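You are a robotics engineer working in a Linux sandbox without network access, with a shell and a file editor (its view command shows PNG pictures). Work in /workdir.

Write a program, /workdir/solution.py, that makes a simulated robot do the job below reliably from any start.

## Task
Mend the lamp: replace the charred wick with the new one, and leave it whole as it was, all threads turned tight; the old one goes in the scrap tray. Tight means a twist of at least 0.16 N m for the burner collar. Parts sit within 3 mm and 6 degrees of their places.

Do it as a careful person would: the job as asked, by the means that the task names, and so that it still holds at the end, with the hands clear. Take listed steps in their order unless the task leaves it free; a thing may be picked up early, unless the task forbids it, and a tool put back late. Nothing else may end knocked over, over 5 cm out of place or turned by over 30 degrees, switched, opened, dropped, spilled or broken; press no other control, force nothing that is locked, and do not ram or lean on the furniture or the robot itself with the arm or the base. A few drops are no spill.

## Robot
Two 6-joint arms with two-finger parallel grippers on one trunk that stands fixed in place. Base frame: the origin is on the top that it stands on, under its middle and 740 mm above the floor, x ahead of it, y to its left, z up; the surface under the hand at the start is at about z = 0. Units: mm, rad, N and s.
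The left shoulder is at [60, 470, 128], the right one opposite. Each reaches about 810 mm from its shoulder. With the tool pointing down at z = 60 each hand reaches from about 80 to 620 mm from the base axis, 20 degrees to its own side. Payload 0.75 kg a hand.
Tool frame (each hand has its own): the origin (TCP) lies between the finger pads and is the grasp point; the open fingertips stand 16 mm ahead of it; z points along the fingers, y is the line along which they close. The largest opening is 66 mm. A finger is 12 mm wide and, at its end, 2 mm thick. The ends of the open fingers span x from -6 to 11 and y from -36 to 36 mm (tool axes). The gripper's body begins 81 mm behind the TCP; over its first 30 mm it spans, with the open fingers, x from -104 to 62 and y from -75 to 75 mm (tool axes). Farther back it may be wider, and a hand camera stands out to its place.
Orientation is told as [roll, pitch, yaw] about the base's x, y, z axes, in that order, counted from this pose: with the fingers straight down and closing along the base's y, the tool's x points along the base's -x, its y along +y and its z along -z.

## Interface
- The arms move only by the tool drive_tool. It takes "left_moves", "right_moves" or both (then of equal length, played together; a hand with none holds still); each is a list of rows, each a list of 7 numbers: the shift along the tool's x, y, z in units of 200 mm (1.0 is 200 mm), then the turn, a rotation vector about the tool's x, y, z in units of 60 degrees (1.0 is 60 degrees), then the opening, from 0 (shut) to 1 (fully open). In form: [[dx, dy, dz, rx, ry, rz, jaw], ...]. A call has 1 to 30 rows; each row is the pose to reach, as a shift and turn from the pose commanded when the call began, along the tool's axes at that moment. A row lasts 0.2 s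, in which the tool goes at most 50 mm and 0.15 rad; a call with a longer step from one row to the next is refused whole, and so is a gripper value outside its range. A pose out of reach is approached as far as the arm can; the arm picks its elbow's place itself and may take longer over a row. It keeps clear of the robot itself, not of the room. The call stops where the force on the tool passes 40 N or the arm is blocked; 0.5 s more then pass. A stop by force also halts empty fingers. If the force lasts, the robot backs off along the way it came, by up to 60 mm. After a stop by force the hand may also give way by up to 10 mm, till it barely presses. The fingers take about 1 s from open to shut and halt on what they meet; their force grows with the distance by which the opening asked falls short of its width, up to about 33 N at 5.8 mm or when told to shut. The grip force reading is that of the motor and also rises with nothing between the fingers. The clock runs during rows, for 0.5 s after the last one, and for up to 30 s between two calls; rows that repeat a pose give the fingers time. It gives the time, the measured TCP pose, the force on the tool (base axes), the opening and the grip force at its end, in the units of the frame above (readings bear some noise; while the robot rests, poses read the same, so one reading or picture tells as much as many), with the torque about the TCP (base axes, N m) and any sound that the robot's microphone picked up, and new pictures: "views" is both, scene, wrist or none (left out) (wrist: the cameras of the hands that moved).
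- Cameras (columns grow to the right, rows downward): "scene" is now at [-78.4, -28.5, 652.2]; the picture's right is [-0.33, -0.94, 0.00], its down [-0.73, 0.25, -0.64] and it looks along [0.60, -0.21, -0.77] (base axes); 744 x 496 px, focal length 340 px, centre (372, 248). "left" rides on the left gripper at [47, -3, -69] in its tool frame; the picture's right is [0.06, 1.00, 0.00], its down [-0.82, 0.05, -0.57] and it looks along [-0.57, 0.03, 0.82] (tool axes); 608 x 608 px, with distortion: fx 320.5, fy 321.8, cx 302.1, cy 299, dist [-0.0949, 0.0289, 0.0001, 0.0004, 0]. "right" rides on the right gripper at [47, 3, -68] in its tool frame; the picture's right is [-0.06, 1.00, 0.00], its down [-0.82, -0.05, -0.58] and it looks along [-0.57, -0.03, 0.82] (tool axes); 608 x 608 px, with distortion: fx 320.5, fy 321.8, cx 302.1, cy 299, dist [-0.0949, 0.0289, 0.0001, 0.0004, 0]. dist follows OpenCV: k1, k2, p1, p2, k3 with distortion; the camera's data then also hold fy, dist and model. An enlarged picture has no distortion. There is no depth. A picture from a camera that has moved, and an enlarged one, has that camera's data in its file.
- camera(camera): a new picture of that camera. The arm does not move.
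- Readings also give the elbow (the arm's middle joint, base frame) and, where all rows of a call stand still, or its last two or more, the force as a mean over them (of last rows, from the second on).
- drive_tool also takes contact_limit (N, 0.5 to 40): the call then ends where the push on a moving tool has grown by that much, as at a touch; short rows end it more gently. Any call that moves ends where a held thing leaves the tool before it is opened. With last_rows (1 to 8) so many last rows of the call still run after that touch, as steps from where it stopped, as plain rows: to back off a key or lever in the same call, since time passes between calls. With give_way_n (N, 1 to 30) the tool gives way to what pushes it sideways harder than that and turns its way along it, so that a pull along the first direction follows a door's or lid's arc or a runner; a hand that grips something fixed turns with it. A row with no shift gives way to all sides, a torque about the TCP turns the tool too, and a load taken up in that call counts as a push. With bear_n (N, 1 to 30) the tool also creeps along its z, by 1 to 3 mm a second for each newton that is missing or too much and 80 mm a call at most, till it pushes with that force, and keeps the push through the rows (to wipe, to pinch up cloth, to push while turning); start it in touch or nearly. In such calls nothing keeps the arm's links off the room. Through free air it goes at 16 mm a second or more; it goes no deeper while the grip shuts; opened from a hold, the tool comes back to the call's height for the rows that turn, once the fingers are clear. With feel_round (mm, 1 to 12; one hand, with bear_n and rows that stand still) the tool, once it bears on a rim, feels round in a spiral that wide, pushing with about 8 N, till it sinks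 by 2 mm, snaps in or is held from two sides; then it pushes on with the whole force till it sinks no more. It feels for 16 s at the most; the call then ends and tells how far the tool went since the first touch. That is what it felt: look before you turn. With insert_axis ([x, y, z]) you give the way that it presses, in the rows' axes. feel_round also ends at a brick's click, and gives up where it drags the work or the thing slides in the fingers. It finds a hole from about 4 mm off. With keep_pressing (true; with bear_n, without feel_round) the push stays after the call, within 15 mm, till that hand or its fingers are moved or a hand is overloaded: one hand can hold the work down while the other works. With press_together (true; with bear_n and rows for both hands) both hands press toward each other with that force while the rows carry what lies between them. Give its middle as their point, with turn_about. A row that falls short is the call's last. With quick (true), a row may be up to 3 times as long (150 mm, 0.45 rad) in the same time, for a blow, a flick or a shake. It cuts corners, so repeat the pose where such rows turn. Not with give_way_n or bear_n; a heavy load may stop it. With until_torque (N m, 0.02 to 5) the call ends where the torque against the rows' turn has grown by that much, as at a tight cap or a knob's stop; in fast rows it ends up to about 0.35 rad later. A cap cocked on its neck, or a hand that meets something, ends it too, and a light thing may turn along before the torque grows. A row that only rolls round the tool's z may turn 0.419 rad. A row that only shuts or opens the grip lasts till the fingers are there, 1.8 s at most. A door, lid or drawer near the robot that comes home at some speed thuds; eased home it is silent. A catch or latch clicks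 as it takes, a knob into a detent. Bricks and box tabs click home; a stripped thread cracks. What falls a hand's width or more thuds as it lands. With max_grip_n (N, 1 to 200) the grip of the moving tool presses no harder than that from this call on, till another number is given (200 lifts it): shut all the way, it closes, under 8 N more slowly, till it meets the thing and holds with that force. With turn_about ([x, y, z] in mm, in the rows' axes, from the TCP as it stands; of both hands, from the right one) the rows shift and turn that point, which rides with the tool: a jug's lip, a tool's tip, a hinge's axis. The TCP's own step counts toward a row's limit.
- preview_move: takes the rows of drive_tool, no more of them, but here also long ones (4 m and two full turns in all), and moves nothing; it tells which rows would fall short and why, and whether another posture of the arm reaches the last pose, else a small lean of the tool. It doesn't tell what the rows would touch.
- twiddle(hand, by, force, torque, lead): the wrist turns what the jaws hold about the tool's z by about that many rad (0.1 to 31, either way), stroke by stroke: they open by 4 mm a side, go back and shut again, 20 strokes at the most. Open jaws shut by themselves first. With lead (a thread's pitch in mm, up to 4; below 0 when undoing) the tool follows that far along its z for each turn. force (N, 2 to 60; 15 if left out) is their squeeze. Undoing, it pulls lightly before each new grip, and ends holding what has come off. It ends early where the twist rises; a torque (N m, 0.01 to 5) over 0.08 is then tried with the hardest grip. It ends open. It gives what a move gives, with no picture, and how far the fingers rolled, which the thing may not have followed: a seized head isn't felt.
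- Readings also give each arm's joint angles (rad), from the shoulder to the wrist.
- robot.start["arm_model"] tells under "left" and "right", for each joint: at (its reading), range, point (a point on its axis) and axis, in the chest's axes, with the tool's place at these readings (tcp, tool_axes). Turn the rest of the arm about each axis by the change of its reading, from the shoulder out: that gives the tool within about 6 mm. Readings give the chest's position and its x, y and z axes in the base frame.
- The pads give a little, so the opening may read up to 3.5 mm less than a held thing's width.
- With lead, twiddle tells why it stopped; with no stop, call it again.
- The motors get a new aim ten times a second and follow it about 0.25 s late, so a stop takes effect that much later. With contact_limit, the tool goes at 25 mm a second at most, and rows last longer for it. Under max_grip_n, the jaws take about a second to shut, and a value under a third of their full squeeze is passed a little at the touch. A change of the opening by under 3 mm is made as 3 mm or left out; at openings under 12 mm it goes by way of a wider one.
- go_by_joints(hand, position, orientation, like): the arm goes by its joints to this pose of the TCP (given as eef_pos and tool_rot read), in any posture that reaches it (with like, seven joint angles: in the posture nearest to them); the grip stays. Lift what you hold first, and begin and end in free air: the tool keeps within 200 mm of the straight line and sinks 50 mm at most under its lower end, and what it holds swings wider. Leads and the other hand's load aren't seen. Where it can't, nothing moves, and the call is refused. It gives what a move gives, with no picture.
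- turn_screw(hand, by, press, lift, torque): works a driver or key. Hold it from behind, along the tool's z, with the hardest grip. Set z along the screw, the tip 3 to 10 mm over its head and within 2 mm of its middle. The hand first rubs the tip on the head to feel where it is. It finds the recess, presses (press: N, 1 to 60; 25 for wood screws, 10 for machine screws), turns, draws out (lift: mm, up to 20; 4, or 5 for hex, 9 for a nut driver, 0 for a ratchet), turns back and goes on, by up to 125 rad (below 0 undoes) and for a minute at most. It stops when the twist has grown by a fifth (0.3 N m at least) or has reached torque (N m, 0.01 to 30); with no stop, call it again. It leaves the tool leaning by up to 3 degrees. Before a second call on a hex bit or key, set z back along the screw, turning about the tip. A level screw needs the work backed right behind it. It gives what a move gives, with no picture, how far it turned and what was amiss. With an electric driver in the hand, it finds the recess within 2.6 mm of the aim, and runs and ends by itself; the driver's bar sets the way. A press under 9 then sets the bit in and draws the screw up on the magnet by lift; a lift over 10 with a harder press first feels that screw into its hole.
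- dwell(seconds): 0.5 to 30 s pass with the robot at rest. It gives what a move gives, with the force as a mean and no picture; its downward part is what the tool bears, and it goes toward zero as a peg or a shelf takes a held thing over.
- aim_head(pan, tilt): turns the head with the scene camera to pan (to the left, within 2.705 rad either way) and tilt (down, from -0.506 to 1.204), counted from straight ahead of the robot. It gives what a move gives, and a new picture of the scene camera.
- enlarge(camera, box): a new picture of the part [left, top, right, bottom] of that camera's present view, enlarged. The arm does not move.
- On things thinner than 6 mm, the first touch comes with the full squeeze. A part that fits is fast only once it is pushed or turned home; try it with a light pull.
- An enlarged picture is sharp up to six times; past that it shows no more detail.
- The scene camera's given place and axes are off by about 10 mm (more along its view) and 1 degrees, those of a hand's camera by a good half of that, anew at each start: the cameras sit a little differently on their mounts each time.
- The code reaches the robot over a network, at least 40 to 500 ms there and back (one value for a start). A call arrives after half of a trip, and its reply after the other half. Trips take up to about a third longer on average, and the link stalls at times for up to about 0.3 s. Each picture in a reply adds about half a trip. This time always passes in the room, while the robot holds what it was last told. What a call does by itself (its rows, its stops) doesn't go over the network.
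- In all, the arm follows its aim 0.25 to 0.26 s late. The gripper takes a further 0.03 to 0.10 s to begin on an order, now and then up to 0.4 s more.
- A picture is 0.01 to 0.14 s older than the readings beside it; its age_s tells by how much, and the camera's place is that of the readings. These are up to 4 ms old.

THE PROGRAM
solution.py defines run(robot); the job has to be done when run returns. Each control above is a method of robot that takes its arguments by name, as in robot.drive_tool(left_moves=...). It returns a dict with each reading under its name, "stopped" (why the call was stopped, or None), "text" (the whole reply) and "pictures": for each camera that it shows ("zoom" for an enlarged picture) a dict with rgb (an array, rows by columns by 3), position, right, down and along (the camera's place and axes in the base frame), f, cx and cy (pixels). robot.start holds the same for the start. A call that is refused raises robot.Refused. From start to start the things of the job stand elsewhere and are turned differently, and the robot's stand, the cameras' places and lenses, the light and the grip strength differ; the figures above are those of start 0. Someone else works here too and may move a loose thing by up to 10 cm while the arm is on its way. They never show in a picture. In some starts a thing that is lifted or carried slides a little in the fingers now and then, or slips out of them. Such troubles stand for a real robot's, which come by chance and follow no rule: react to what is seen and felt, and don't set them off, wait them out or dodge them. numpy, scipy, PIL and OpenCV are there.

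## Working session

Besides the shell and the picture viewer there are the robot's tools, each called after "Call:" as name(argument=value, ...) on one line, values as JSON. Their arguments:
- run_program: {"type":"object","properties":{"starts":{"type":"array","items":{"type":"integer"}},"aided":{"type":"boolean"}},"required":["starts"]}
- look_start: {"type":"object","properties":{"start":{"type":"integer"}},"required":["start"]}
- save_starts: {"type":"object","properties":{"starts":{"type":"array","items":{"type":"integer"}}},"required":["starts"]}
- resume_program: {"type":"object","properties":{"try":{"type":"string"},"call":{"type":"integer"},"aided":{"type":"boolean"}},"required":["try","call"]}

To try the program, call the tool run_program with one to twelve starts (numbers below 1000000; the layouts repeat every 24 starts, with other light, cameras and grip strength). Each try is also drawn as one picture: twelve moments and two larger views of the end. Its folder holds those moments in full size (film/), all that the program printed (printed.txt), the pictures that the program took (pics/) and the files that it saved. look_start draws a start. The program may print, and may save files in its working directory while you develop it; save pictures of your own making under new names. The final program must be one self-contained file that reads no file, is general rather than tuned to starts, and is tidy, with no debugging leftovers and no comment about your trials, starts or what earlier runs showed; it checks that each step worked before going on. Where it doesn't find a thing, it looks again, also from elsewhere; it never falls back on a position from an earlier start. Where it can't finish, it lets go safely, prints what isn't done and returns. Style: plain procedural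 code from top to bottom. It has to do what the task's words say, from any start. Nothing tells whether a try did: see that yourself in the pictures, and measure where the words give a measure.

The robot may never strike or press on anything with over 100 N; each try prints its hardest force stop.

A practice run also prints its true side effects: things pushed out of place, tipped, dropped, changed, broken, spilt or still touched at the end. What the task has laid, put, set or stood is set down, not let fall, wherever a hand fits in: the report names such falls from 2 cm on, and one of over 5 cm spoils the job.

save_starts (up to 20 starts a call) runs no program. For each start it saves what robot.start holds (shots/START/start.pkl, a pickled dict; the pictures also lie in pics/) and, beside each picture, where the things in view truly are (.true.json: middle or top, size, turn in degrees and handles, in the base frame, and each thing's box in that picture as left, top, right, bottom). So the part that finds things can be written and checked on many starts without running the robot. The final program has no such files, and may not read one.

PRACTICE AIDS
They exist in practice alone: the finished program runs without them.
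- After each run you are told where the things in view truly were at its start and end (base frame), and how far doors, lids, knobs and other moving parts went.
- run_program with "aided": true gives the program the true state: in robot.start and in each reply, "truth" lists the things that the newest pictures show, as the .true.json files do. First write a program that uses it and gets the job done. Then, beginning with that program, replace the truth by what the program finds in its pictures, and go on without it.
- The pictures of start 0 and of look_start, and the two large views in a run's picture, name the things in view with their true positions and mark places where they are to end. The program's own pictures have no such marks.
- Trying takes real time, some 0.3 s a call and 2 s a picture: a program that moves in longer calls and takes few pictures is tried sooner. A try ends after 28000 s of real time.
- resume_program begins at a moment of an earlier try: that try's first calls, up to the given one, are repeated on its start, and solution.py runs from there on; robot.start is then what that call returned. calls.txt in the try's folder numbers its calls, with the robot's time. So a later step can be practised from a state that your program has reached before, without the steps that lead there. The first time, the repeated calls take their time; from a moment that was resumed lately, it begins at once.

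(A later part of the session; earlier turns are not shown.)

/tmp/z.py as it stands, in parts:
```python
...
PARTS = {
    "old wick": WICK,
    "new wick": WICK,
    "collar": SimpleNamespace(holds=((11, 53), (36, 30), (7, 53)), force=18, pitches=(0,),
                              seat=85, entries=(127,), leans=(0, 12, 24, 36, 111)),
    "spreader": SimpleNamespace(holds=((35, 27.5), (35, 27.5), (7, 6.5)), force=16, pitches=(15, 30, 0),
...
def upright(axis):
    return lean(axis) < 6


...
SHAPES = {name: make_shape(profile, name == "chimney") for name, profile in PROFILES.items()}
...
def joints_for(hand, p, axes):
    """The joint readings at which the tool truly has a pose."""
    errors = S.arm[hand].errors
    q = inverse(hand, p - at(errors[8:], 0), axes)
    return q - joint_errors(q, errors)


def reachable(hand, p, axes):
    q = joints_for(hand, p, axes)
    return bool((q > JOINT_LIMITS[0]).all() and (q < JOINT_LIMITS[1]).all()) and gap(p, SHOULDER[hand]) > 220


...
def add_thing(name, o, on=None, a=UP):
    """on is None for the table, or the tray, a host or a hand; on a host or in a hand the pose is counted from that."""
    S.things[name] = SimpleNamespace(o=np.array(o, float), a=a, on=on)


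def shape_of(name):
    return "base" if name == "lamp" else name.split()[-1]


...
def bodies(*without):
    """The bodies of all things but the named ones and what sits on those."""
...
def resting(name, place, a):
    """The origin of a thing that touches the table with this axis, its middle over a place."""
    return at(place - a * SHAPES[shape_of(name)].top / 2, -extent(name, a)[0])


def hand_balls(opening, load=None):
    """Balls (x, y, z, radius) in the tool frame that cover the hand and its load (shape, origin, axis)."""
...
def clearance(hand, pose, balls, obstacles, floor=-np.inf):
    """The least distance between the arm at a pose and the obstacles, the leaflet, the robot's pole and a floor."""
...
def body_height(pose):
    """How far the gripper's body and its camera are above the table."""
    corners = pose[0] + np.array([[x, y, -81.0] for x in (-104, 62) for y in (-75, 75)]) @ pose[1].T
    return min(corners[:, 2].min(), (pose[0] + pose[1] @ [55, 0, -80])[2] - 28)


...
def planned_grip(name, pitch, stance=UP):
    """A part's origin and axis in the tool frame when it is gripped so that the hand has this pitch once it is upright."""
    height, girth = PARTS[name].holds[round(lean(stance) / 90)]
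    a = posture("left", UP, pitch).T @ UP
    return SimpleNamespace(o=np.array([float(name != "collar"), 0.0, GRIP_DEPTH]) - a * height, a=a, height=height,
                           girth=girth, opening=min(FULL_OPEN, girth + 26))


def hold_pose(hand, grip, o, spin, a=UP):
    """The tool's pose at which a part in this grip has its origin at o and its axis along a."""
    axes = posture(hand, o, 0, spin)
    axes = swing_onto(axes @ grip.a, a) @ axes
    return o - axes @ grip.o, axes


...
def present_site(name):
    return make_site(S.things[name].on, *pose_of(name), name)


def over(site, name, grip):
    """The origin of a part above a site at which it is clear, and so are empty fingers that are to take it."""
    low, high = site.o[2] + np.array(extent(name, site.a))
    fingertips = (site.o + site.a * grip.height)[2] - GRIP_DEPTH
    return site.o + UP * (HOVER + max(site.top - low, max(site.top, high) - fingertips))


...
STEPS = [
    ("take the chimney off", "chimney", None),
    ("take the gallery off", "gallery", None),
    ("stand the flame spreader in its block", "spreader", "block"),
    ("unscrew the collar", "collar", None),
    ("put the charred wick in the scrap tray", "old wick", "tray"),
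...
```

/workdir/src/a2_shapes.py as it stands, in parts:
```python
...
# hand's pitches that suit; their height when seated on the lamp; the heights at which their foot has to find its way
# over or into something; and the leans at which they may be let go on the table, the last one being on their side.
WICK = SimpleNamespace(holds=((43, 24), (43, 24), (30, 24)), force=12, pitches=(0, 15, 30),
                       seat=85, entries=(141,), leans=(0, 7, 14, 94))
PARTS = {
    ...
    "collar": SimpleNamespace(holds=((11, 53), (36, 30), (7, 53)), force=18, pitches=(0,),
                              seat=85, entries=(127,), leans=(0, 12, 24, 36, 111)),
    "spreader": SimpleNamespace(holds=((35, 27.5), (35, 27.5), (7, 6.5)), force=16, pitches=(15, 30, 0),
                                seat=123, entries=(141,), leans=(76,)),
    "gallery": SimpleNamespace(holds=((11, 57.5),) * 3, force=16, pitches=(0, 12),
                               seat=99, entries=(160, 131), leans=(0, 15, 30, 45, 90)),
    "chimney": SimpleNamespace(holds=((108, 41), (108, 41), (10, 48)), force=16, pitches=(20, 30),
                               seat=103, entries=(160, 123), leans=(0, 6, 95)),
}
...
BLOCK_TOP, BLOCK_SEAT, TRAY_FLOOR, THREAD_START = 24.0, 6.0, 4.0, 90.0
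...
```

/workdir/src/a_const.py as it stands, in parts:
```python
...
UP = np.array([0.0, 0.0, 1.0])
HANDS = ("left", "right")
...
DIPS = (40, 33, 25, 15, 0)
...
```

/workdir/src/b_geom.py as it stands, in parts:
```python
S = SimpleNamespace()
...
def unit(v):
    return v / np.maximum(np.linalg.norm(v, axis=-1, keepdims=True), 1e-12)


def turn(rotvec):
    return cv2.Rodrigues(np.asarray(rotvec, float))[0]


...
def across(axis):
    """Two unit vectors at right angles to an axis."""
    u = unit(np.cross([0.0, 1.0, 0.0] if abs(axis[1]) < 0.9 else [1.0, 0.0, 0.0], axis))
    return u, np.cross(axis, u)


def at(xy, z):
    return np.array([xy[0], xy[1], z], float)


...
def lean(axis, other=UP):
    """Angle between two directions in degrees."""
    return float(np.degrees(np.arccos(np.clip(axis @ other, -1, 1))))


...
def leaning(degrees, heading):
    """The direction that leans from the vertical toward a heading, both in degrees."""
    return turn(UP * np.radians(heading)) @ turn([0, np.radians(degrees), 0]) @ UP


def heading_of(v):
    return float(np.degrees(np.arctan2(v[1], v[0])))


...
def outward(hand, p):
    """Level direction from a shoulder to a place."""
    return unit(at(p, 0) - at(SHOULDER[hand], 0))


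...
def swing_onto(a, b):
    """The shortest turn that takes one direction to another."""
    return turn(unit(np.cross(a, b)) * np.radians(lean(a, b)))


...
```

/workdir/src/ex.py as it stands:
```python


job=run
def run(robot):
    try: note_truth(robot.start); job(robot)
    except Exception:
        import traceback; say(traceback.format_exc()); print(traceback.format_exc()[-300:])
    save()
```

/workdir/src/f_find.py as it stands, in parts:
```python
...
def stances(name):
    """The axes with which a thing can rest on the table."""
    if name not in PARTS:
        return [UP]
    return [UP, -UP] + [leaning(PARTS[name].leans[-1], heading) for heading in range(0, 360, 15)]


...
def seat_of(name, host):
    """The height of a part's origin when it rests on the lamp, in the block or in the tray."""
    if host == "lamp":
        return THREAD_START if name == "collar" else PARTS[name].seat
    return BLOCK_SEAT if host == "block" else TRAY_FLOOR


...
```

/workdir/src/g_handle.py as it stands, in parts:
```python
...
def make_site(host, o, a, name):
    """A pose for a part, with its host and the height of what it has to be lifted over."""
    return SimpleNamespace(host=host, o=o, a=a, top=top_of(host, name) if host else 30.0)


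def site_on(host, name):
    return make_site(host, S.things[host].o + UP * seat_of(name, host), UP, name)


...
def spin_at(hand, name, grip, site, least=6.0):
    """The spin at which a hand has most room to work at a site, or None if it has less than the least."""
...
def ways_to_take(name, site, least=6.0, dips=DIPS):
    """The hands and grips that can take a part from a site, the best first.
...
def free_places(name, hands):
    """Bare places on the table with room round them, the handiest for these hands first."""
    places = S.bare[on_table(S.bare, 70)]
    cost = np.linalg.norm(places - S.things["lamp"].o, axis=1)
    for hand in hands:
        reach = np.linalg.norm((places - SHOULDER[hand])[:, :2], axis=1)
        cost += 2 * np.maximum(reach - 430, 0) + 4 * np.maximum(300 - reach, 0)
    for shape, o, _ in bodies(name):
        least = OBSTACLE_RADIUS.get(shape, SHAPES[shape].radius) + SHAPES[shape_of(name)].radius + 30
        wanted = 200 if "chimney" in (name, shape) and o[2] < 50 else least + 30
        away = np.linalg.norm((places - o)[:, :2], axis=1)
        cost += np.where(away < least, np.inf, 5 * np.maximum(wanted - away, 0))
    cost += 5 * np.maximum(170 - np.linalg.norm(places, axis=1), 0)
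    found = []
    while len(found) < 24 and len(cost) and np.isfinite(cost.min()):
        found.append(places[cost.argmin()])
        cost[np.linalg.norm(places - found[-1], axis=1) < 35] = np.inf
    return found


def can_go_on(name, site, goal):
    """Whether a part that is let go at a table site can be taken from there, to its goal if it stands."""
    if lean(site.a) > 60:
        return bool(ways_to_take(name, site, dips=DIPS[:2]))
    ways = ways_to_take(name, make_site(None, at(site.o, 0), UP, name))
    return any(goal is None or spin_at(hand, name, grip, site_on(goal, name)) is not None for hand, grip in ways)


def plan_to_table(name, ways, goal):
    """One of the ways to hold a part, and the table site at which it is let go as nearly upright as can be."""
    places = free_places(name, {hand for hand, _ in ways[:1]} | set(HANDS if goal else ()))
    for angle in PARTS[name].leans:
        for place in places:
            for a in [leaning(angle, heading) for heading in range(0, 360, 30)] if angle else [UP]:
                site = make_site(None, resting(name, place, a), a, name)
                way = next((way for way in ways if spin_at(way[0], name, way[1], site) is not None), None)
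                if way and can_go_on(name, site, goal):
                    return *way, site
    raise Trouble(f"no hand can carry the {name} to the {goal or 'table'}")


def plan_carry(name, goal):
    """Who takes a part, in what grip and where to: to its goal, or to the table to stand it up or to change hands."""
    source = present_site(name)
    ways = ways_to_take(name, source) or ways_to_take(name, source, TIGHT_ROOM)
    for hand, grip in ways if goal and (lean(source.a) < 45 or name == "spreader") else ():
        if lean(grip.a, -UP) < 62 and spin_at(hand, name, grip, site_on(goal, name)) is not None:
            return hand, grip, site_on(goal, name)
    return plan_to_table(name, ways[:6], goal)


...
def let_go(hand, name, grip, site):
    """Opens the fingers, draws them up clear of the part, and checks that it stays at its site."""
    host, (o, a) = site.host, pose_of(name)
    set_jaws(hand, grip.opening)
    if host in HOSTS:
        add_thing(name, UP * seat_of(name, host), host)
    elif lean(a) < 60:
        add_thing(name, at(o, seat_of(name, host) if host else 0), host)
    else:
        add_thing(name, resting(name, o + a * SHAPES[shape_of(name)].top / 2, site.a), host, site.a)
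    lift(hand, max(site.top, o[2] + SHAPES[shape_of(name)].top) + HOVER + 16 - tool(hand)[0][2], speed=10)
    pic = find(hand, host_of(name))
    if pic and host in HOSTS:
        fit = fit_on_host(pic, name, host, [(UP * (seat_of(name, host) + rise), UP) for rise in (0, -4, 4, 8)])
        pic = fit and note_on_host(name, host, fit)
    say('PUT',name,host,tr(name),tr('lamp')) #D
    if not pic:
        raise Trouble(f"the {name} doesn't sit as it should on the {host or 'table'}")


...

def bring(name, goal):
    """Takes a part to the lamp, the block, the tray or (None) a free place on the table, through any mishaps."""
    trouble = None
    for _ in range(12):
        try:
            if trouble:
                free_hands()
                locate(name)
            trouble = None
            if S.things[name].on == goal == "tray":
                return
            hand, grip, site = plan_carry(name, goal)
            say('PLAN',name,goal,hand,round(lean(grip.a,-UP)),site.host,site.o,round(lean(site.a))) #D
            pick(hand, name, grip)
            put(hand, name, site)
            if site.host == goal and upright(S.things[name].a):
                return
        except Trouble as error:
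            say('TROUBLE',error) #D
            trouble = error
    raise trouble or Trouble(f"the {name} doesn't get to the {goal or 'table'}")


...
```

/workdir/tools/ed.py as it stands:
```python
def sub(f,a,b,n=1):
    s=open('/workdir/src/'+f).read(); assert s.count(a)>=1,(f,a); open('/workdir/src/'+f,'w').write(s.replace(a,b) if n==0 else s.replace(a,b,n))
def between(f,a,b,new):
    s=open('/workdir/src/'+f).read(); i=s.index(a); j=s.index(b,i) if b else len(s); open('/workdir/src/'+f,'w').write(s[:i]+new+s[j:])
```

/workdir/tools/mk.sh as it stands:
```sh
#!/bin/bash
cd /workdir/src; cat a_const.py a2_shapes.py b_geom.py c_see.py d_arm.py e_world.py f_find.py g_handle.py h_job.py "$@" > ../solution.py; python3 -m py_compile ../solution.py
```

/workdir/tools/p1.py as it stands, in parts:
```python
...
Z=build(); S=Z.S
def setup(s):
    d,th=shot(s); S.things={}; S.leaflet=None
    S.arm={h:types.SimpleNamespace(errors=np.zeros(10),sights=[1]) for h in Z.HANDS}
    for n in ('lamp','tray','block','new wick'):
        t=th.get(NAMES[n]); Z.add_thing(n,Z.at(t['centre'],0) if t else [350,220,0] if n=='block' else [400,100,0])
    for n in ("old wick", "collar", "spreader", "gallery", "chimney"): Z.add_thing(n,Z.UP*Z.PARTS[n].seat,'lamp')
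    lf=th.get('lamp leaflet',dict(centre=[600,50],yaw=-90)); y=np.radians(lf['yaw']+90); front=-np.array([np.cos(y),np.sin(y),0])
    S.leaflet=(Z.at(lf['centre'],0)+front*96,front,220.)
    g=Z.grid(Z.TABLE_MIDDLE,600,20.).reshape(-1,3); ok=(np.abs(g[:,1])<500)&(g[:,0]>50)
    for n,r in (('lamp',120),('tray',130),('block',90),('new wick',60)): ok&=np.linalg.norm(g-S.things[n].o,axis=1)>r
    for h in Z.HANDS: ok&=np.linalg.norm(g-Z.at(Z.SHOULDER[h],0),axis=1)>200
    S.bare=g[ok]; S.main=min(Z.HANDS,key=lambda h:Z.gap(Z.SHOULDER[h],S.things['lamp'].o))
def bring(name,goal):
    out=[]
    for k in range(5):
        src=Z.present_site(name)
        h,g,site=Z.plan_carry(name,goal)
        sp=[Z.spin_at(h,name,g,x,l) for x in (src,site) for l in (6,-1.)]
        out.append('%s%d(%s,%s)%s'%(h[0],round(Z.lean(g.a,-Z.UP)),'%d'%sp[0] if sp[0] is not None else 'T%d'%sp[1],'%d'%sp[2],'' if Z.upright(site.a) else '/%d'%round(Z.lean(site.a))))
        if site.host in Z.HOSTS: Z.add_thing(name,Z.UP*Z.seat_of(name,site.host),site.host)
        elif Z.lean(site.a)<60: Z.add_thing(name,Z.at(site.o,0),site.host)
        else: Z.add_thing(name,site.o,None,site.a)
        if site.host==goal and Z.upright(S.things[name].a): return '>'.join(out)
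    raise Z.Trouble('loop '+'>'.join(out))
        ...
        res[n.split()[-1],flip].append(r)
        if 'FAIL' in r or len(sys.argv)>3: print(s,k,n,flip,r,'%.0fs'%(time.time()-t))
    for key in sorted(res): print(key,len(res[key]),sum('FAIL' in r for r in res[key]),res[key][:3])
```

```bash
cd /workdir/tools; sed -i "s/if n=='block' else \[400,100,0\]/if n=='block' else [330,-220,0] if n=='tray' else [400,0,0]/" p1.py; python3 p1.py | tail -15 | cut -c1-150; python3 p1.py 1 150
```

```text
9 l20(0,0) l0(0,0) l15(0,0) l0(0,0) r30(0,30) l15(0,0) l0(0,0) l15(0,0) l0(0,0) l20(0,0) 0s
10 l20(0,0) l0(0,60) l15(0,-30) l0(0,0) l15(0,0)>r0(0,0) l0(0,0) l0(0,0) l15(-30,0) l0(60,0) l20(0,0) 0s
11 l20(0,0) l0(0,-60) l15(0,0) l0(0,0) r30(0,30) l15(0,0) l0(0,0) l15(0,0) l0(-60,0) l20(0,0) 0s
12 l20(0,0) l0(0,0) l15(0,0) l0(0,60) r30(0,30) l30(0,0) l0(60,0) l15(0,0) l0(0,0) l20(0,0) 0s
13 l20(0,0) l0(0,0) l15(0,0) l0(0,0) r30(0,30) r30(30,0) l0(0,0) l15(0,0) l0(0,0) l20(0,0) 0s
14 l20(0,0) l0(0,0) l15(0,0) l0(0,0) r15(0,0) r15(0,0) l0(0,0) l15(0,0) l0(0,0) l20(0,0) 0s
15 l20(0,0) l0(0,0) l15(0,0) l0(0,30) l30(0,0) l0(0,0) l0(-30,0) l15(0,0) l0(0,0) l20(0,0) 0s
16 l20(0,0) l0(0,-60) l15(0,0) l0(0,85) r30(0,30) l0(-85,0) l0(85,0) l15(0,0) l0(-60,0) l20(0,0) 0s
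17 l20(0,0) l0(0,0) l15(0,-30) l0(0,0) l0(0,0)>r0(0,0) l0(0,0) l0(0,0) l15(-60,0) l0(0,0) l20(0,0) 0s
18 l20(0,0) l0(0,0) l15(0,0) l0(0,0) l0(0,0)>r0(0,0) l0(0,0) l0(0,0) l15(0,0) l0(0,0) l20(0,0) 0s
19 l20(0,0) l0(0,0) l15(0,-30) l0(0,0) r15(0,0) l0(0,0) l0(0,0) l15(-30,0) l0(0,0) l20(0,0) 0s
20 l20(0,0) l0(0,0) l15(0,0) l0(0,0) l15(0,0) r0(30,0)>l15(0,0) l0(0,0) l15(0,0) l0(0,0) l20(0,0) 0s
21 l20(0,0) l0(0,85) l15(0,-30) l0(0,0) l0(0,0) l0(0,0) l0(0,0) l15(-30,0) l0(85,0) l20(0,0) 0s
22 l20(0,0) l0(0,30) l15(0,0) l0(0,0) r15(0,0) l30(-85,0) l0(0,0) l15(0,0) l0(30,0) l20(0,0) 0s
23 l20(0,0) l0(0,0) l15(0,-30) l0(0,-30) l0(0,0)>r0(0,0) l0(60,0) l0(0,0) l15(-30,0) l0(0,0) l20(0,0) 0s
20 4 old wick False FAIL no hand can carry the old wick to the tr p [294.  45.] lamp 107 head 147 0s
2 7 spreader False FAIL no hand can carry the spreader to the la p [182. 322.] lamp 270 head 99 0s
19 2 spreader False FAIL no hand can carry the spreader to the bl p [272. 108.] lamp 101 head -176 0s
1 6 collar False FAIL no hand can carry the collar to the lamp p [333.  33.] lamp 115 head 68 0s
14 2 spreader True FAIL no hand can carry the spreader to the bl p [285. -88.] lamp 132 head -180 1s
14 1 gallery False FAIL no hand can carry the gallery to the tab p [65. 83.] lamp 190 head 136 0s
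23 5 new wick True FAIL no hand can carry the new wick to the la p [235. 372.] lamp 301 head -180 0s
3 2 spreader True FAIL no hand can carry the spreader to the bl p [360. 175.] lamp 110 head -180 1s
17 3 collar False FAIL no hand can carry the collar to the tabl p [367.  33.] lamp 112 head -10 0s
13 2 spreader True FAIL no hand can carry the spreader to the bl p [180. 169.] lamp 185 head -180 1s
17 2 spreader False FAIL no hand can carry the spreader to the bl p [237. 164.] lamp 154 head 44 0s
14 9 chimney False FAIL no hand can carry the chimney to the lam p [129. 413.] lamp 392 head -90 0s
5 8 gallery False FAIL no hand can carry the gallery to the lam p [123. 251.] lamp 254 head -69 0s
7 4 old wick False FAIL no hand can carry the old wick to the tr p [211. -31.] lamp 146 head -16 0s
15 2 spreader False FAIL no hand can carry the spreader to the bl p [162. 135.] lamp 215 head 35 0s
0 4 old wick False FAIL no hand can carry the old wick to the tr p [241. 119.] lamp 131 head 56 0s
9 4 old wick False FAIL no hand can carry the old wick to the tr p [251. 159.] lamp 138 head -41 0s
3 3 collar False FAIL no hand can carry the collar to the tabl p [178.  90.] lamp 108 head -45 0s
9 6 collar False FAIL no hand can carry the collar to the lamp p [261. 165.] lamp 133 head 125 0s
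19 4 old wick False FAIL no hand can carry the old wick to the tr p [300. 218.] lamp 190 head -152 0s
10 7 spreader False FAIL no hand can carry the spreader to the la p [383.  34.] lamp 103 head -31 0s
5 4 old wick False FAIL no hand can carry the old wick to the tr p [115.  37.] lamp 229 head 137 0s
9 4 old wick False FAIL no hand can carry the old wick to the tr p [250. 175.] lamp 148 head 103 0s
11 4 old wick False FAIL no hand can carry the old wick to the tr p [372. 117.] lamp 118 head -105 0s
3 1 gallery False FAIL no hand can carry the gallery to the tab p [162. 247.] lamp 115 head 49 0s
12 1 gallery False FAIL no hand can carry the gallery to the tab p [135.  16.] lamp 113 head -159 0s
7 3 collar False FAIL no hand can carry the collar to the tabl p [423.  87.] lamp 146 head -38 0s
20 4 old wick True FAIL no hand can carry the old wick to the tr p [ 469. -200.] lamp 287 head -180 2s
4 4 old wick False FAIL no hand can carry the old wick to the tr p [352. 219.] lamp 101 head -46 0s
3 5 new wick False FAIL no hand can carry the new wick to the la p [256. 353.] lamp 181 head 148 0s
1 4 old wick False FAIL no hand can carry the old wick to the tr p [352. 103.] lamp 114 head 138 0s
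7 9 chimney False FAIL no hand can carry the chimney to the lam p [ 238. -398.] lamp 374 head -61 0s
2 3 collar False FAIL no hand can carry the collar to the tabl p [  46. -137.] lamp 267 head 85 0s
9 4 old wick True FAIL no hand can carry the old wick to the tr p [180.  95.] lamp 183 head -180 1s
16 5 new wick False FAIL no hand can carry the new wick to the la p [311. 178.] lamp 93 head -39 0s
6 2 spreader True FAIL no hand can carry the spreader to the bl p [  87. -120.] lamp 312 head -180 1s
21 7 spreader True FAIL no hand can carry the spreader to the la p [282.  68.] lamp 155 head -180 1s
13 3 collar False FAIL no hand can carry the collar to the tabl p [ 51. 125.] lamp 287 head -100 0s
20 4 old wick False FAIL no hand can carry the old wick to the tr p [324.   7.] lamp 101 head 155 0s
12 3 collar False FAIL no hand can carry the collar to the tabl p [132. -10.] lamp 136 head 132 0s
23 9 chimney False FAIL no hand can carry the chimney to the lam p [198. 263.] lamp 262 head 139 0s
14 7 spreader False FAIL no hand can carry the spreader to the la p [167.  -9.] lamp 96 head -41 0s
22 1 gallery False FAIL no hand can carry the gallery to the tab p [135.  90.] lamp 176 head 15 0s
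7 2 spreader True FAIL no hand can carry the spreader to the bl p [455.  34.] lamp 124 head -180 1s
20 2 spreader True FAIL no hand can carry the spreader to the bl p [114.  15.] lamp 289 head -180 1s
6 3 collar False FAIL no hand can carry the collar to the tabl p [380. 196.] lamp 121 head 0 0s
19 3 collar False FAIL no hand can carry the collar to the tabl p [189. 109.] lamp 167 head 120 0s
5 1 gallery False FAIL no hand can carry the gallery to the tab p [177.  89.] lamp 156 head -4 0s
4 3 collar False FAIL no hand can carry the collar to the tabl p [437.  59.] lamp 134 head 128 0s
6 5 new wick False FAIL no hand can carry the new wick to the la p [169. 174.] lamp 170 head 103 0s
15 7 spreader False FAIL no hand can carry the spreader to the la p [486.  24.] lamp 128 head 166 0s
15 2 spreader False FAIL no hand can carry the spreader to the bl p [387. 164.] lamp 111 head 176 0s
16 7 spreader True FAIL no hand can carry the spreader to the la p [221. 191.] lamp 97 head -180 1s
17 7 spreader False FAIL no hand can carry the spreader to the la p [484. 326.] lamp 205 head 66 0s
15 4 old wick True FAIL no hand can carry the old wick to the tr p [201. -74.] lamp 205 head -180 2s
19 7 spreader False FAIL no hand can carry the spreader to the la p [454.  57.] lamp 118 head 14 0s
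4 6 collar False FAIL no hand can carry the collar to the lamp p [96. 91.] lamp 225 head -75 0s
1 2 spreader False FAIL no hand can carry the spreader to the bl p [243. 193.] lamp 94 head 174 0s
6 4 old wick False FAIL no hand can carry the old wick to the tr p [434.  38.] lamp 127 head -142 0s
('chimney', False) 22 3 ['r62(T-122,60)', 'l95(23,-85)', 'l95(75,-56)/95>l55(123,60)>l20(0,0)']
('chimney', True) 5 0 ['l140(-85,-57)/95>l55(122,135)>l20(0,0)', 'l140(30,71)/95>l55(71,60)', 'l140(85,-89)/95>l62(90,-110)']
('collar', False) 21 12 ['FAIL no hand can carry the collar to the lamp p [333.  33.] lamp 115 head 68', 'l78(-49,99)/24', 'FAIL no hand can carry the collar to the tabl p [367.  33.] lamp 112 head -10']
('collar', True) 4 0 ['l140(135,54)/111>l71(54,-129)/12', 'l140(135,-133)/111>l71(46,73)/12', 'r140(-135,-78)/111>r78(-78,107)/24']
('gallery', False) 30 6 ['l50(134,-103)/15>l0(0,0)', 'FAIL no hand can carry the gallery to the tab p [65. 83.] lamp 190 head 136', 'l50(132,61)/15>l0(-85,0)']
('gallery', True) 9 0 ['l165(135,-103)/15>l0(0,0)', 'l140(-60,-113)/90>l50(-113,53)/15', 'r180(-60,110)']
('spreader', False) 18 11 ['r51(155,30)', 'FAIL no hand can carry the spreader to the la p [182. 322.] lamp 270 head 99', 'FAIL no hand can carry the spreader to the bl p [272. 108.] lamp 101 head -176']
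('spreader', True) 8 8 ['FAIL no hand can carry the spreader to the bl p [285. -88.] lamp 132 head -180', 'FAIL no hand can carry the spreader to the bl p [360. 175.] lamp 110 head -180', 'FAIL no hand can carry the spreader to the bl p [180. 169.] lamp 185 head -180']
('wick', False) 28 15 ['l94(140,17)/94>r54(43,-110)>l0(0,0)', 'FAIL no hand can carry the old wick to the tr p [294.  45.] lamp 107 head 147', 'l94(T-110,80)/94>r54(102,-60)>r0(0,0)']
('wick', True) 5 4 ['FAIL no hand can carry the new wick to the la p [235. 372.] lamp 301 head -180', 'FAIL no hand can carry the old wick to the tr p [ 469. -200.] lamp 287 head -180', 'FAIL no hand can carry the old wick to the tr p [180.  95.] lamp 183 head -180']
```

```bash
cd /workdir/tools; python3 - <<'EOF'
from ed import *
sub('b_geom.py','''    return turn(unit(np.cross(a, b)) * np.radians(lean(a, b)))''','''    return turn(unit(np.cross(a, b) + 1e-9 * across(a)[0]) * np.radians(lean(a, b)))''')
EOF
cat > d1.py <<'EOF'
import sys; sys.argv=['x','0','0']
exec(open('/workdir/tools/p1.py').read())
for s,k,p,hd in ((19,4,(300,218),-152),(2,7,(182,322),99),(9,4,(250,175),103),(17,7,(484,326),66)):
    setup(s)
    for _,n,g in Z.STEPS[:k]: bring(n,g)
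    n=Z.STEPS[k][1]; a=Z.leaning(Z.PARTS[n].leans[-1],hd); Z.add_thing(n,Z.resting(n,Z.at(p,0),a),None,a); site=Z.present_site(n)
    print(s,n,{k:v.o[:2].round() for k,v in S.things.items() if v.on is None})
    for h in Z.HANDS[:1]:
        for dip in (40,25,15,0):
            g=Z.planned_grip(n,Z.lean(a)-dip,a); spin=(hd-Z.heading_of(Z.outward(h,site.o))+180)%360-180
            poses=[Z.hold_pose(h,g,o,spin,site.a) for o in (site.o-5*Z.UP,Z.over(site,n,g))]
            print(h,dip,round(spin),round(Z.body_height(poses[0])),[(Z.reachable(h,*q),round(Z.clearance(h,q,Z.hand_balls(50),Z.bodies(n))),Z.joints_for(h,*q).round(1)) for q in poses[:1]])
EOF
python3 d1.py
```

```text
19 old wick {'lamp': array([338.,  31.]), 'tray': array([ 454., -188.]), 'block': array([400., 170.]), 'new wick': array([149., -28.]), 'old wick': array([324., 231.]), 'collar': array([420., 400.]), 'gallery': array([360., 300.]), 'chimney': array([200., 180.])}
left 40 -110 9 [(True, -56, array([ 1.2,  0.3,  2.1, -0.8,  1. , -0.8]))]
left 25 -110 45 [(True, -44, array([ 1.1,  0.2,  2.1, -0.6,  0.9, -1.1]))]
left 15 -110 67 [(True, -36, array([ 1. ,  0.2,  2.1, -0.4,  0.8, -1.4]))]
left 0 -110 68 [(True, -38, array([ 0.9,  0.2,  2.1,  0. ,  0.9, -1.8]))]
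2 spreader {'lamp': array([231.,  56.]), 'tray': array([ 230., -264.]), 'block': array([350., 220.]), 'spreader': array([185., 304.]), 'gallery': array([340., 360.]), 'chimney': array([100., 200.])}
left 40 152 10 [(False, -73, array([-0. , -0.4,  3. ,  1.1,  0.8,  0.8]))]
left 25 152 46 [(False, -48, array([ 0.4, -0.5,  2.9,  0.7,  0.6,  1.6]))]
left 15 152 68 [(False, -28, array([ 0.6, -0.4,  2.8,  0.3,  0.6,  2.1]))]
left 0 152 69 [(False, -4, array([ 0.8, -0.3,  2.7, -0. ,  0.8,  2.6]))]
9 old wick {'lamp': array([363.,  78.]), 'tray': array([ 330., -220.]), 'block': array([400., 270.]), 'new wick': array([ 284., -104.]), 'old wick': array([256., 148.]), 'collar': array([200., -40.]), 'gallery': array([360., 400.]), 'chimney': array([180., 160.])}
left 40 162 9 [(False, 6, array([ 0.8,  0. ,  2.6, -1.3, -0.4, -2.3]))]
left 25 162 45 [(False, -18, array([0.9, 0. , 2.4, 0.6, 0.4, 2.1]))]
left 15 162 67 [(True, -32, array([0.9, 0.1, 2.3, 0.2, 0.5, 2.5]))]
left 0 162 68 [(True, -30, array([1. , 0.2, 2.1, 0. , 0.9, 2.8]))]
17 spreader {'lamp': array([390., 143.]), 'tray': array([ 284., -232.]), 'block': array([400., 270.]), 'spreader': array([477., 310.]), 'gallery': array([360., 400.]), 'chimney': array([200., 220.])}
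left 40 87 10 [(True, -30, array([0. , 0.7, 1.5, 0.6, 1.4, 0.9]))]
left 25 87 46 [(True, -31, array([0.1, 0.6, 1.5, 0.4, 1.2, 1.1]))]
left 15 87 68 [(True, -20, array([0.2, 0.5, 1.6, 0.3, 1.1, 1.2]))]
left 0 87 69 [(True, -17, array([ 0.3,  0.5,  1.6, -0. ,  1. ,  1.4]))]
```

```bash
cd /workdir/tools; python3 - <<'EOF'
from ed import *
sub('a2_shapes.py',"and the leans at which they may be let go on the table, the last one being on their side.","the leans from which they right themselves on the table; and their lean on their side.")
sub('a2_shapes.py','leans=(0, 7, 14, 94)','leans=(0, 7, 14), side=94')
sub('a2_shapes.py','leans=(0, 12, 24, 36, 111)','leans=(0, 12, 24, 36), side=111')
sub('a2_shapes.py','leans=(76,)','leans=(), side=76')
sub('a2_shapes.py','leans=(0, 15, 30, 45, 90)','leans=(0, 15, 30, 45), side=90')
sub('a2_shapes.py','leans=(0, 6, 95)','leans=(0, 6), side=95')
sub('f_find.py','PARTS[name].leans[-1]','PARTS[name].side')
sub('g_handle.py','''        wanted = 200 if "chimney" in (name, shape) and o[2] < 50 else least + 30''','''        wanted = 250 if "chimney" in (name, shape) and o[2] < 50 else least + 60''')
between('g_handle.py','def can_go_on','def plan_to_table','''def settled(name, o, a):
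    """The pose in which a part comes to rest when it is let go on the table."""
    if lean(a) < 60:
        return at(o, 0), UP
    side = leaning(PARTS[name].side, heading_of(a))
    return resting(name, o + a * SHAPES[shape_of(name)].top / 2, side), side


def can_go_on(name, site, goal):
    """Whether a part that is let go at a table site can be taken from there, and to its goal if it stands."""
    site = make_site(None, *settled(name, site.o, site.a), name)
    return any(goal is None or not upright(site.a) or spin_at(hand, name, grip, site_on(goal, name)) is not None
               for hand, grip in ways_to_take(name, site, dips=DIPS[:2]))


''')
sub('g_handle.py','    for angle in PARTS[name].leans:\n','    for angle in (*PARTS[name].leans, *(PARTS[name].side + np.array([0, 14, 28]))):\n')
sub('g_handle.py','''    elif lean(a) < 60:
        add_thing(name, at(o, seat_of(name, host) if host else 0), host)
    else:
        add_thing(name, resting(name, o + a * SHAPES[shape_of(name)].top / 2, site.a), host, site.a)
''','''    else:
        origin, axis = settled(name, o, a)
        add_thing(name, origin + UP * TRAY_FLOOR * (host == "tray"), host, axis)
''')
sub('g_handle.py','''def bring(name, goal):''','''def in_the_way(name):
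    """Another part that stands on the table so that no hand can take this one, or None."""
    site = present_site(name)
    for other in [] if ways_to_take(name, site) else [part for part in PARTS if part != name]:
        if other in S.things and S.things[other].on is None and upright(S.things[other].a):
            thing = S.things.pop(other)
            ways, S.things[other] = ways_to_take(name, site), thing
            if ways and ways_to_take(other, present_site(other)):
                return other
    return None


def bring(name, goal):''')
sub('g_handle.py','''            hand, grip, site = plan_carry(name, goal)
''','''            other = in_the_way(name)
            if other:
                bring(other, None)
            hand, grip, site = plan_carry(name, goal)
''')
EOF
sed -i "s/Z.PARTS\[n\].leans\[-1\]/Z.PARTS[n].side/" p1.py d1.py
python3 - <<'EOF'
s=open('/workdir/tools/p1.py').read()
s=s.replace("        src=Z.present_site(name)\n","        o=Z.in_the_way(name)\n        if o: out.append('['+o+' '+bring(o,None)+']')\n        src=Z.present_site(name)\n")
s=s.replace("""        elif Z.lean(site.a)<60: Z.add_thing(name,Z.at(site.o,0),site.host)
        else: Z.add_thing(name,site.o,None,site.a)""","""        else: o,a=Z.settled(name,site.o,site.a); Z.add_thing(name,o,site.host,a)""")
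s=s.replace("if 'FAIL' in r or len(sys.argv)>3: print","if len(sys.argv)>3: print").replace("res[key][:3])","[r[-34:] for r in res[key] if 'FAIL' in r][:4],[r for r in res[key] if 'FAIL' not in r][:2])")
open('/workdir/tools/p1.py','w').write(s)
EOF
python3 p1.py | cut -c1-150 | grep -E "FAIL|T|\[" ; python3 p1.py 1 150 | cut -c1-290
```

```text
('chimney', False) 20 4 ['lam p [357.  86.] lamp 128 head -7', ' p [ 238. -398.] lamp 374 head -61', 'am p [198. 263.] lamp 262 head 139', 'am p [365. -30.] lamp 112 head 155'] ['[new wick r0(0,0)]>r62(-122,60)', 'l95(23,-85)']
('chimney', True) 4 0 [] ['l140(-85,53)/95>l55(-126,135)>l20(0,0)', 'l140(30,71)/95>l55(71,60)']
('collar', False) 18 8 ['amp p [333.  33.] lamp 115 head 68', 'bl p [367.  33.] lamp 112 head -10', 'bl p [178.  90.] lamp 108 head -45', 'bl p [423.  87.] lamp 146 head -38'] ['l71(-49,53)/12', 'l71(40,-95)/24']
('collar', True) 8 0 [] ['l140(135,48)/111>l71(48,-104)/12', 'l140(135,-110)/111>l71(69,-48)/12']
('gallery', False) 31 5 [' tab p [65. 83.] lamp 190 head 136', 'lam p [231. 173.] lamp 116 head -9', 'tab p [162. 247.] lamp 115 head 49', 'b p [135.  16.] lamp 113 head -159'] ['r90(-133,-41)/45', 'l50(134,-70)/15>l0(0,0)']
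('gallery', True) 10 0 [] ['l147(-135,106)/104>r50(-42,-73)/15>l0(0,0)', 'r140(-110,75)/90>l57(44,75)/15']
('spreader', False) 20 11 [' la p [182. 322.] lamp 270 head 99', '/76 p [339. 355.] lamp 217 head 44', '6>r3 p [269. 516.] lamp 392 head 6', 'la p [383.  34.] lamp 103 head -31'] ['[gallery l0(30,0)]>l43(-119,-30)', 'l36(110,30)']
('spreader', True) 7 1 ['6 p [199.  79.] lamp 196 head -180'] ['r140(85,124)/104>l43(-62,85)', 'l140(110,92)/104>l36(-87,85)']
('wick', False) 27 10 ['e la p [313.  31.] lamp 90 head 51', 'he tr p [255. 169.] lamp 99 head 9', 'la p [341. 126.] lamp 125 head 142', 'tr p [174. 166.] lamp 169 head 137'] ['l94(T-110,93)/94>l54(-86,110)>r0(0,0)', 'l94(59,84)/94>l54(84,60)>r15(0,0)']
('wick', True) 5 1 ['a p [235. 372.] lamp 301 head -180'] ['r140(85,-31)/108>l54(-81,110)>r0(0,0)', 'r140(-135,-44)/108>r61(135,-131)/7>r0(0,0)']
```

```bash
cd /workdir/tools; python3 - <<'EOF'
from ed import *
sub('g_handle.py','''    """Whether a part that is let go at a table site can be taken from there, and to its goal if it stands."""
    site = make_site(None, *settled(name, site.o, site.a), name)
    return any(goal is None or not upright(site.a) or spin_at(hand, name, grip, site_on(goal, name)) is not None
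               for hand, grip in ways_to_take(name, site, dips=DIPS[:2]))
''','''    """Whether a part that is let go at a table site can be taken from there, and to its goal if that comes next."""
    site = make_site(None, *settled(name, site.o, site.a), name)
    ways = ways_to_take(name, site, dips=DIPS[:2])
    return bool(ways_to_goal(name, ways, goal) if goal and is_ready(name, site) else ways)
''')
sub('g_handle.py','''def can_go_on(''','''def is_ready(name, site):
    """Whether a part can go to its goal from a site; only the spreader, which can't stand, does so from its side."""
    return lean(site.a) < (100 if name == "spreader" else 45)


def ways_to_goal(name, ways, goal):
    return [(hand, grip) for hand, grip in ways
            if lean(grip.a, -UP) < 55 and spin_at(hand, name, grip, site_on(goal, name)) is not None]


def can_go_on(''')
sub('g_handle.py','''    for hand, grip in ways if goal and (lean(source.a) < 45 or name == "spreader") else ():
        if lean(grip.a, -UP) < 62 and spin_at(hand, name, grip, site_on(goal, name)) is not None:
            return hand, grip, site_on(goal, name)
    return plan_to_table(name, ways[:6], goal)
''','''    direct = goal and is_ready(name, source) and ways_to_goal(name, ways, goal)
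    return (*direct[0], site_on(goal, name)) if direct else plan_to_table(name, ways[:6], goal)
''')
EOF
python3 p1.py | cut -c1-150 | grep -E "FAIL|T|\[" ; python3 p1.py 1 150 | cut -c1-200 | grep spreader; ./mk.sh dev.py ex.py
```

```text
('spreader', False) 20 9 [' la p [182. 322.] lamp 270 head 99', 'la p [383.  34.] lamp 103 head -31', ' la p [167.  -9.] lamp 96 head -41', 'a p [127.   9.] lamp 178 head -158'] ['[gallery l0(30,0)]>l
('spreader', True) 7 1 ['l p [180. 169.] lamp 185 head -180'] ['r140(85,124)/104>l43(-62,85)', 'l140(110,92)/104>l36(-87,85)']
```

Call:
run_program(starts=[36,37,38,39,40,41], aided=true)

```text
start 36: the program ran to its end; ended at 1228 s after 770 calls; force stops 0; side effects: none; picture: runs/021_start36/film.png
truly, at the start (base frame, mm): oil lamp base middle [207.0, 104.0, 71.0], turned -132.0 degrees; new wick middle [471.0, -29.0, 28.0], turned -75.0 degrees; flame spreader middle [207.0, 104.0, 142.0], turned -132.0 degrees; chimney gallery middle [207.0, 104.0, 111.0], turned -132.0 degrees; glass chimney middle [207.0, 104.0, 178.0], turned -132.0 degrees; burner collar middle [207.0, 104.0, 108.0], turned -132.0 degrees; charred wick middle [207.0, 104.0, 113.0], turned -132.0 degrees; scrap tray top [332.0, -174.0, 4.0], turned -73.0 degrees; spreader block middle [400.0, 270.0, 12.0], turned -90.0 degrees; lamp leaflet middle [627.0, 238.0, 133.0], turned -79.0 degrees; scrap tray middle [332.0, -174.0, 15.0], turned -73.0 degrees
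truly, at the end (base frame, mm): oil lamp base middle [208.0, 87.0, 71.0], turned -118.0 degrees; new wick middle [208.0, 88.0, 113.0], turned -33.0 degrees; flame spreader middle [208.0, 87.0, 142.0], turned -134.0 degrees; chimney gallery middle [208.0, 88.0, 111.0], turned -95.0 degrees; glass chimney middle [208.0, 87.0, 178.0], turned -133.0 degrees; burner collar middle [208.0, 87.0, 108.0], turned 166.0 degrees; charred wick middle [344.0, -176.0, 32.0], turned -151.0 degrees; scrap tray top [332.0, -174.0, 4.0], turned -73.0 degrees; spreader block middle [400.0, 270.0, 12.0], turned -90.0 degrees; scrap tray middle [332.0, -174.0, 15.0], turned -73.0 degrees
The lamp has its new wick and is whole again; the charred wick is in the scrap tray.

start 37: the program ran to its end; ended at 1024 s after 644 calls; force stops 0; side effects: none; picture: runs/021_start37/film.png
truly, at the start (base frame, mm): oil lamp base middle [331.0, 61.0, 71.0], turned -60.0 degrees; new wick middle [332.0, -71.0, 28.0], turned -104.0 degrees; flame spreader middle [331.0, 61.0, 142.0], turned -60.0 degrees; chimney gallery middle [331.0, 61.0, 111.0], turned -60.0 degrees; glass chimney middle [331.0, 61.0, 178.0], turned -60.0 degrees; burner collar middle [331.0, 61.0, 108.0], turned -60.0 degrees; charred wick middle [331.0, 61.0, 113.0], turned -60.0 degrees; scrap tray top [267.0, -285.0, 4.0], turned -54.0 degrees; spreader block middle [400.0, 220.0, 12.0], turned -90.0 degrees; scrap tray middle [267.0, -285.0, 15.0], turned -54.0 degrees; lamp leaflet middle [604.0, -20.0, 133.0], turned -84.0 degrees
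truly, at the end (base frame, mm): oil lamp base middle [331.0, 61.0, 71.0], turned -60.0 degrees; new wick middle [331.0, 62.0, 113.0], turned -118.0 degrees; flame spreader middle [331.0, 61.0, 142.0], turned -60.0 degrees; chimney gallery middle [332.0, 61.0, 111.0], turned -59.0 degrees; glass chimney middle [332.0, 62.0, 178.0], turned -60.0 degrees; burner collar middle [331.0, 61.0, 108.0], turned 48.0 degrees; charred wick middle [278.0, -284.0, 32.0], turned -51.0 degrees; scrap tray top [267.0, -285.0, 4.0], turned -54.0 degrees; scrap tray middle [267.0, -285.0, 15.0], turned -54.0 degrees; spreader block middle [400.0, 220.0, 12.0], turned -90.0 degrees
The lamp has its new wick and is whole again; the charred wick is in the scrap tray.

start 38: the program ran to its end; ended at 305 s after 151 calls; force stops 0; side effects: lamp spreader is still touched; picture: runs/021_start38/film.png
truly, at the start (base frame, mm): oil lamp base middle [250.0, 40.0, 71.0], turned -105.0 degrees; new wick middle [410.0, -79.0, 28.0], turned -84.0 degrees; flame spreader middle [250.0, 40.0, 142.0], turned -105.0 degrees; chimney gallery middle [250.0, 40.0, 111.0], turned -105.0 degrees; glass chimney middle [250.0, 40.0, 178.0], turned -105.0 degrees; burner collar middle [250.0, 40.0, 108.0], turned -105.0 degrees; charred wick middle [250.0, 40.0, 113.0], turned -105.0 degrees; scrap tray top [243.0, -214.0, 4.0], turned -81.0 degrees; scrap tray middle [243.0, -214.0, 15.0], turned -81.0 degrees; spreader block middle [350.0, 220.0, 12.0], turned -90.0 degrees; lamp leaflet middle [567.0, -10.0, 133.0], turned -84.0 degrees
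truly, at the end (base frame, mm): oil lamp base middle [250.0, 40.0, 71.0], turned -105.0 degrees; new wick middle [410.0, -79.0, 28.0], turned -84.0 degrees; flame spreader middle [294.0, 467.0, 300.0], turned -40.0 degrees; chimney gallery middle [102.0, 155.0, 12.0], turned -91.0 degrees; glass chimney middle [359.0, 478.0, 75.0], turned -37.0 degrees; burner collar middle [250.0, 40.0, 108.0], turned -105.0 degrees; charred wick middle [250.0, 40.0, 113.0], turned -105.0 degrees; scrap tray top [243.0, -214.0, 4.0], turned -81.0 degrees; spreader block middle [350.0, 220.0, 12.0], turned -90.0 degrees; scrap tray middle [243.0, -214.0, 15.0], turned -81.0 degrees
Stopped: no hand can carry the spreader to the table. Not done: stand the flame spreader in its block; unscrew the collar; put the charred wick in the scrap tray; put the new wick on; screw the collar on tight; put the flame spreader back; put the gallery back; put the chimney back.
While clearing away: no hand can carry the spreader to the table.
While clearing away: no hand can carry the spreader to the table.
While clearing away: no hand can carry the spreader to the table.

start 39: the program ran to its end; ended at 1014 s after 669 calls; force stops 0; side effects: none; picture: runs/021_start39/film.png
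truly, at the start (base frame, mm): oil lamp base middle [362.0, 55.0, 71.0], turned -77.0 degrees; new wick middle [142.0, 28.0, 28.0], turned 98.0 degrees; flame spreader middle [362.0, 55.0, 142.0], turned -77.0 degrees; chimney gallery middle [362.0, 55.0, 111.0], turned -77.0 degrees; glass chimney middle [362.0, 55.0, 178.0], turned -77.0 degrees; burner collar middle [362.0, 55.0, 108.0], turned -77.0 degrees; charred wick middle [362.0, 55.0, 113.0], turned -77.0 degrees; scrap tray top [287.0, -163.0, 4.0], turned -8.0 degrees; scrap tray middle [287.0, -163.0, 15.0], turned -8.0 degrees; spreader block middle [400.0, 270.0, 12.0], turned -90.0 degrees; lamp leaflet middle [626.0, 133.0, 133.0], turned -82.0 degrees
truly, at the end (base frame, mm): oil lamp base middle [362.0, 55.0, 71.0], turned -77.0 degrees; new wick middle [361.0, 55.0, 113.0], turned 127.0 degrees; flame spreader middle [362.0, 54.0, 142.0], turned -77.0 degrees; chimney gallery middle [362.0, 54.0, 111.0], turned -72.0 degrees; glass chimney middle [362.0, 54.0, 178.0], turned -76.0 degrees; burner collar middle [362.0, 55.0, 108.0], turned -13.0 degrees; charred wick middle [292.0, -168.0, 32.0], turned -57.0 degrees; scrap tray top [287.0, -163.0, 4.0], turned -8.0 degrees; spreader block middle [400.0, 271.0, 12.0], turned -90.0 degrees; scrap tray middle [287.0, -163.0, 15.0], turned -8.0 degrees
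The lamp has its new wick and is whole again; the charred wick is in the scrap tray.

start 40: the program ran to its end; ended at 949 s after 658 calls; force stops 0; side effects: none; picture: runs/021_start40/film.png
truly, at the start (base frame, mm): oil lamp base middle [259.0, 101.0, 71.0], turned -70.0 degrees; new wick middle [471.0, 105.0, 28.0], turned 40.0 degrees; flame spreader middle [259.0, 101.0, 142.0], turned -70.0 degrees; chimney gallery middle [259.0, 101.0, 111.0], turned -70.0 degrees; glass chimney middle [259.0, 101.0, 178.0], turned -70.0 degrees; burner collar middle [259.0, 101.0, 108.0], turned -70.0 degrees; charred wick middle [259.0, 101.0, 113.0], turned -70.0 degrees; scrap tray top [329.0, -198.0, 4.0], turned -81.0 degrees; spreader block middle [400.0, 270.0, 12.0], turned -90.0 degrees; scrap tray middle [329.0, -198.0, 15.0], turned -81.0 degrees; lamp leaflet middle [653.0, 62.0, 133.0], turned -86.0 degrees
truly, at the end (base frame, mm): oil lamp base middle [259.0, 101.0, 71.0], turned -70.0 degrees; new wick middle [259.0, 101.0, 113.0], turned -25.0 degrees; flame spreader middle [259.0, 101.0, 142.0], turned -69.0 degrees; chimney gallery middle [259.0, 101.0, 111.0], turned -68.0 degrees; glass chimney middle [259.0, 101.0, 178.0], turned -69.0 degrees; burner collar middle [259.0, 101.0, 108.0], turned -13.0 degrees; charred wick middle [330.0, -202.0, 32.0], turned -65.0 degrees; scrap tray top [329.0, -198.0, 4.0], turned -81.0 degrees; spreader block middle [399.0, 270.0, 12.0], turned -90.0 degrees; scrap tray middle [329.0, -198.0, 15.0], turned -81.0 degrees
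The lamp has its new wick and is whole again; the charred wick is in the scrap tray.

start 41: the program ran to its end; ended at 1398 s after 734 calls; force stops 0; side effects: none; picture: runs/021_start41/film.png
truly, at the start (base frame, mm): oil lamp base middle [390.0, 143.0, 71.0], turned -93.0 degrees; new wick middle [202.0, 30.0, 28.0], turned -43.0 degrees; flame spreader middle [390.0, 143.0, 142.0], turned -93.0 degrees; chimney gallery middle [390.0, 143.0, 111.0], turned -93.0 degrees; glass chimney middle [390.0, 143.0, 178.0], turned -93.0 degrees; burner collar middle [390.0, 143.0, 108.0], turned -93.0 degrees; charred wick middle [390.0, 143.0, 113.0], turned -93.0 degrees; scrap tray top [284.0, -232.0, 4.0], turned -105.0 degrees; spreader block middle [400.0, 270.0, 12.0], turned -90.0 degrees; scrap tray middle [284.0, -232.0, 15.0], turned -105.0 degrees; lamp leaflet middle [611.0, 188.0, 133.0], turned -92.0 degrees
truly, at the end (base frame, mm): oil lamp base middle [389.0, 144.0, 71.0], turned -93.0 degrees; new wick middle [389.0, 144.0, 113.0], turned -15.0 degrees; flame spreader middle [389.0, 143.0, 142.0], turned -92.0 degrees; chimney gallery middle [390.0, 143.0, 111.0], turned -67.0 degrees; glass chimney middle [390.0, 143.0, 178.0], turned -91.0 degrees; burner collar middle [389.0, 144.0, 108.0], turned -28.0 degrees; charred wick middle [283.0, -240.0, 32.0], turned -157.0 degrees; scrap tray top [284.0, -232.0, 4.0], turned -105.0 degrees; spreader block middle [400.0, 270.0, 12.0], turned -90.0 degrees; scrap tray middle [284.0, -232.0, 15.0], turned -105.0 degrees
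The lamp has its new wick and is whole again; the charred wick is in the scrap tray.
```

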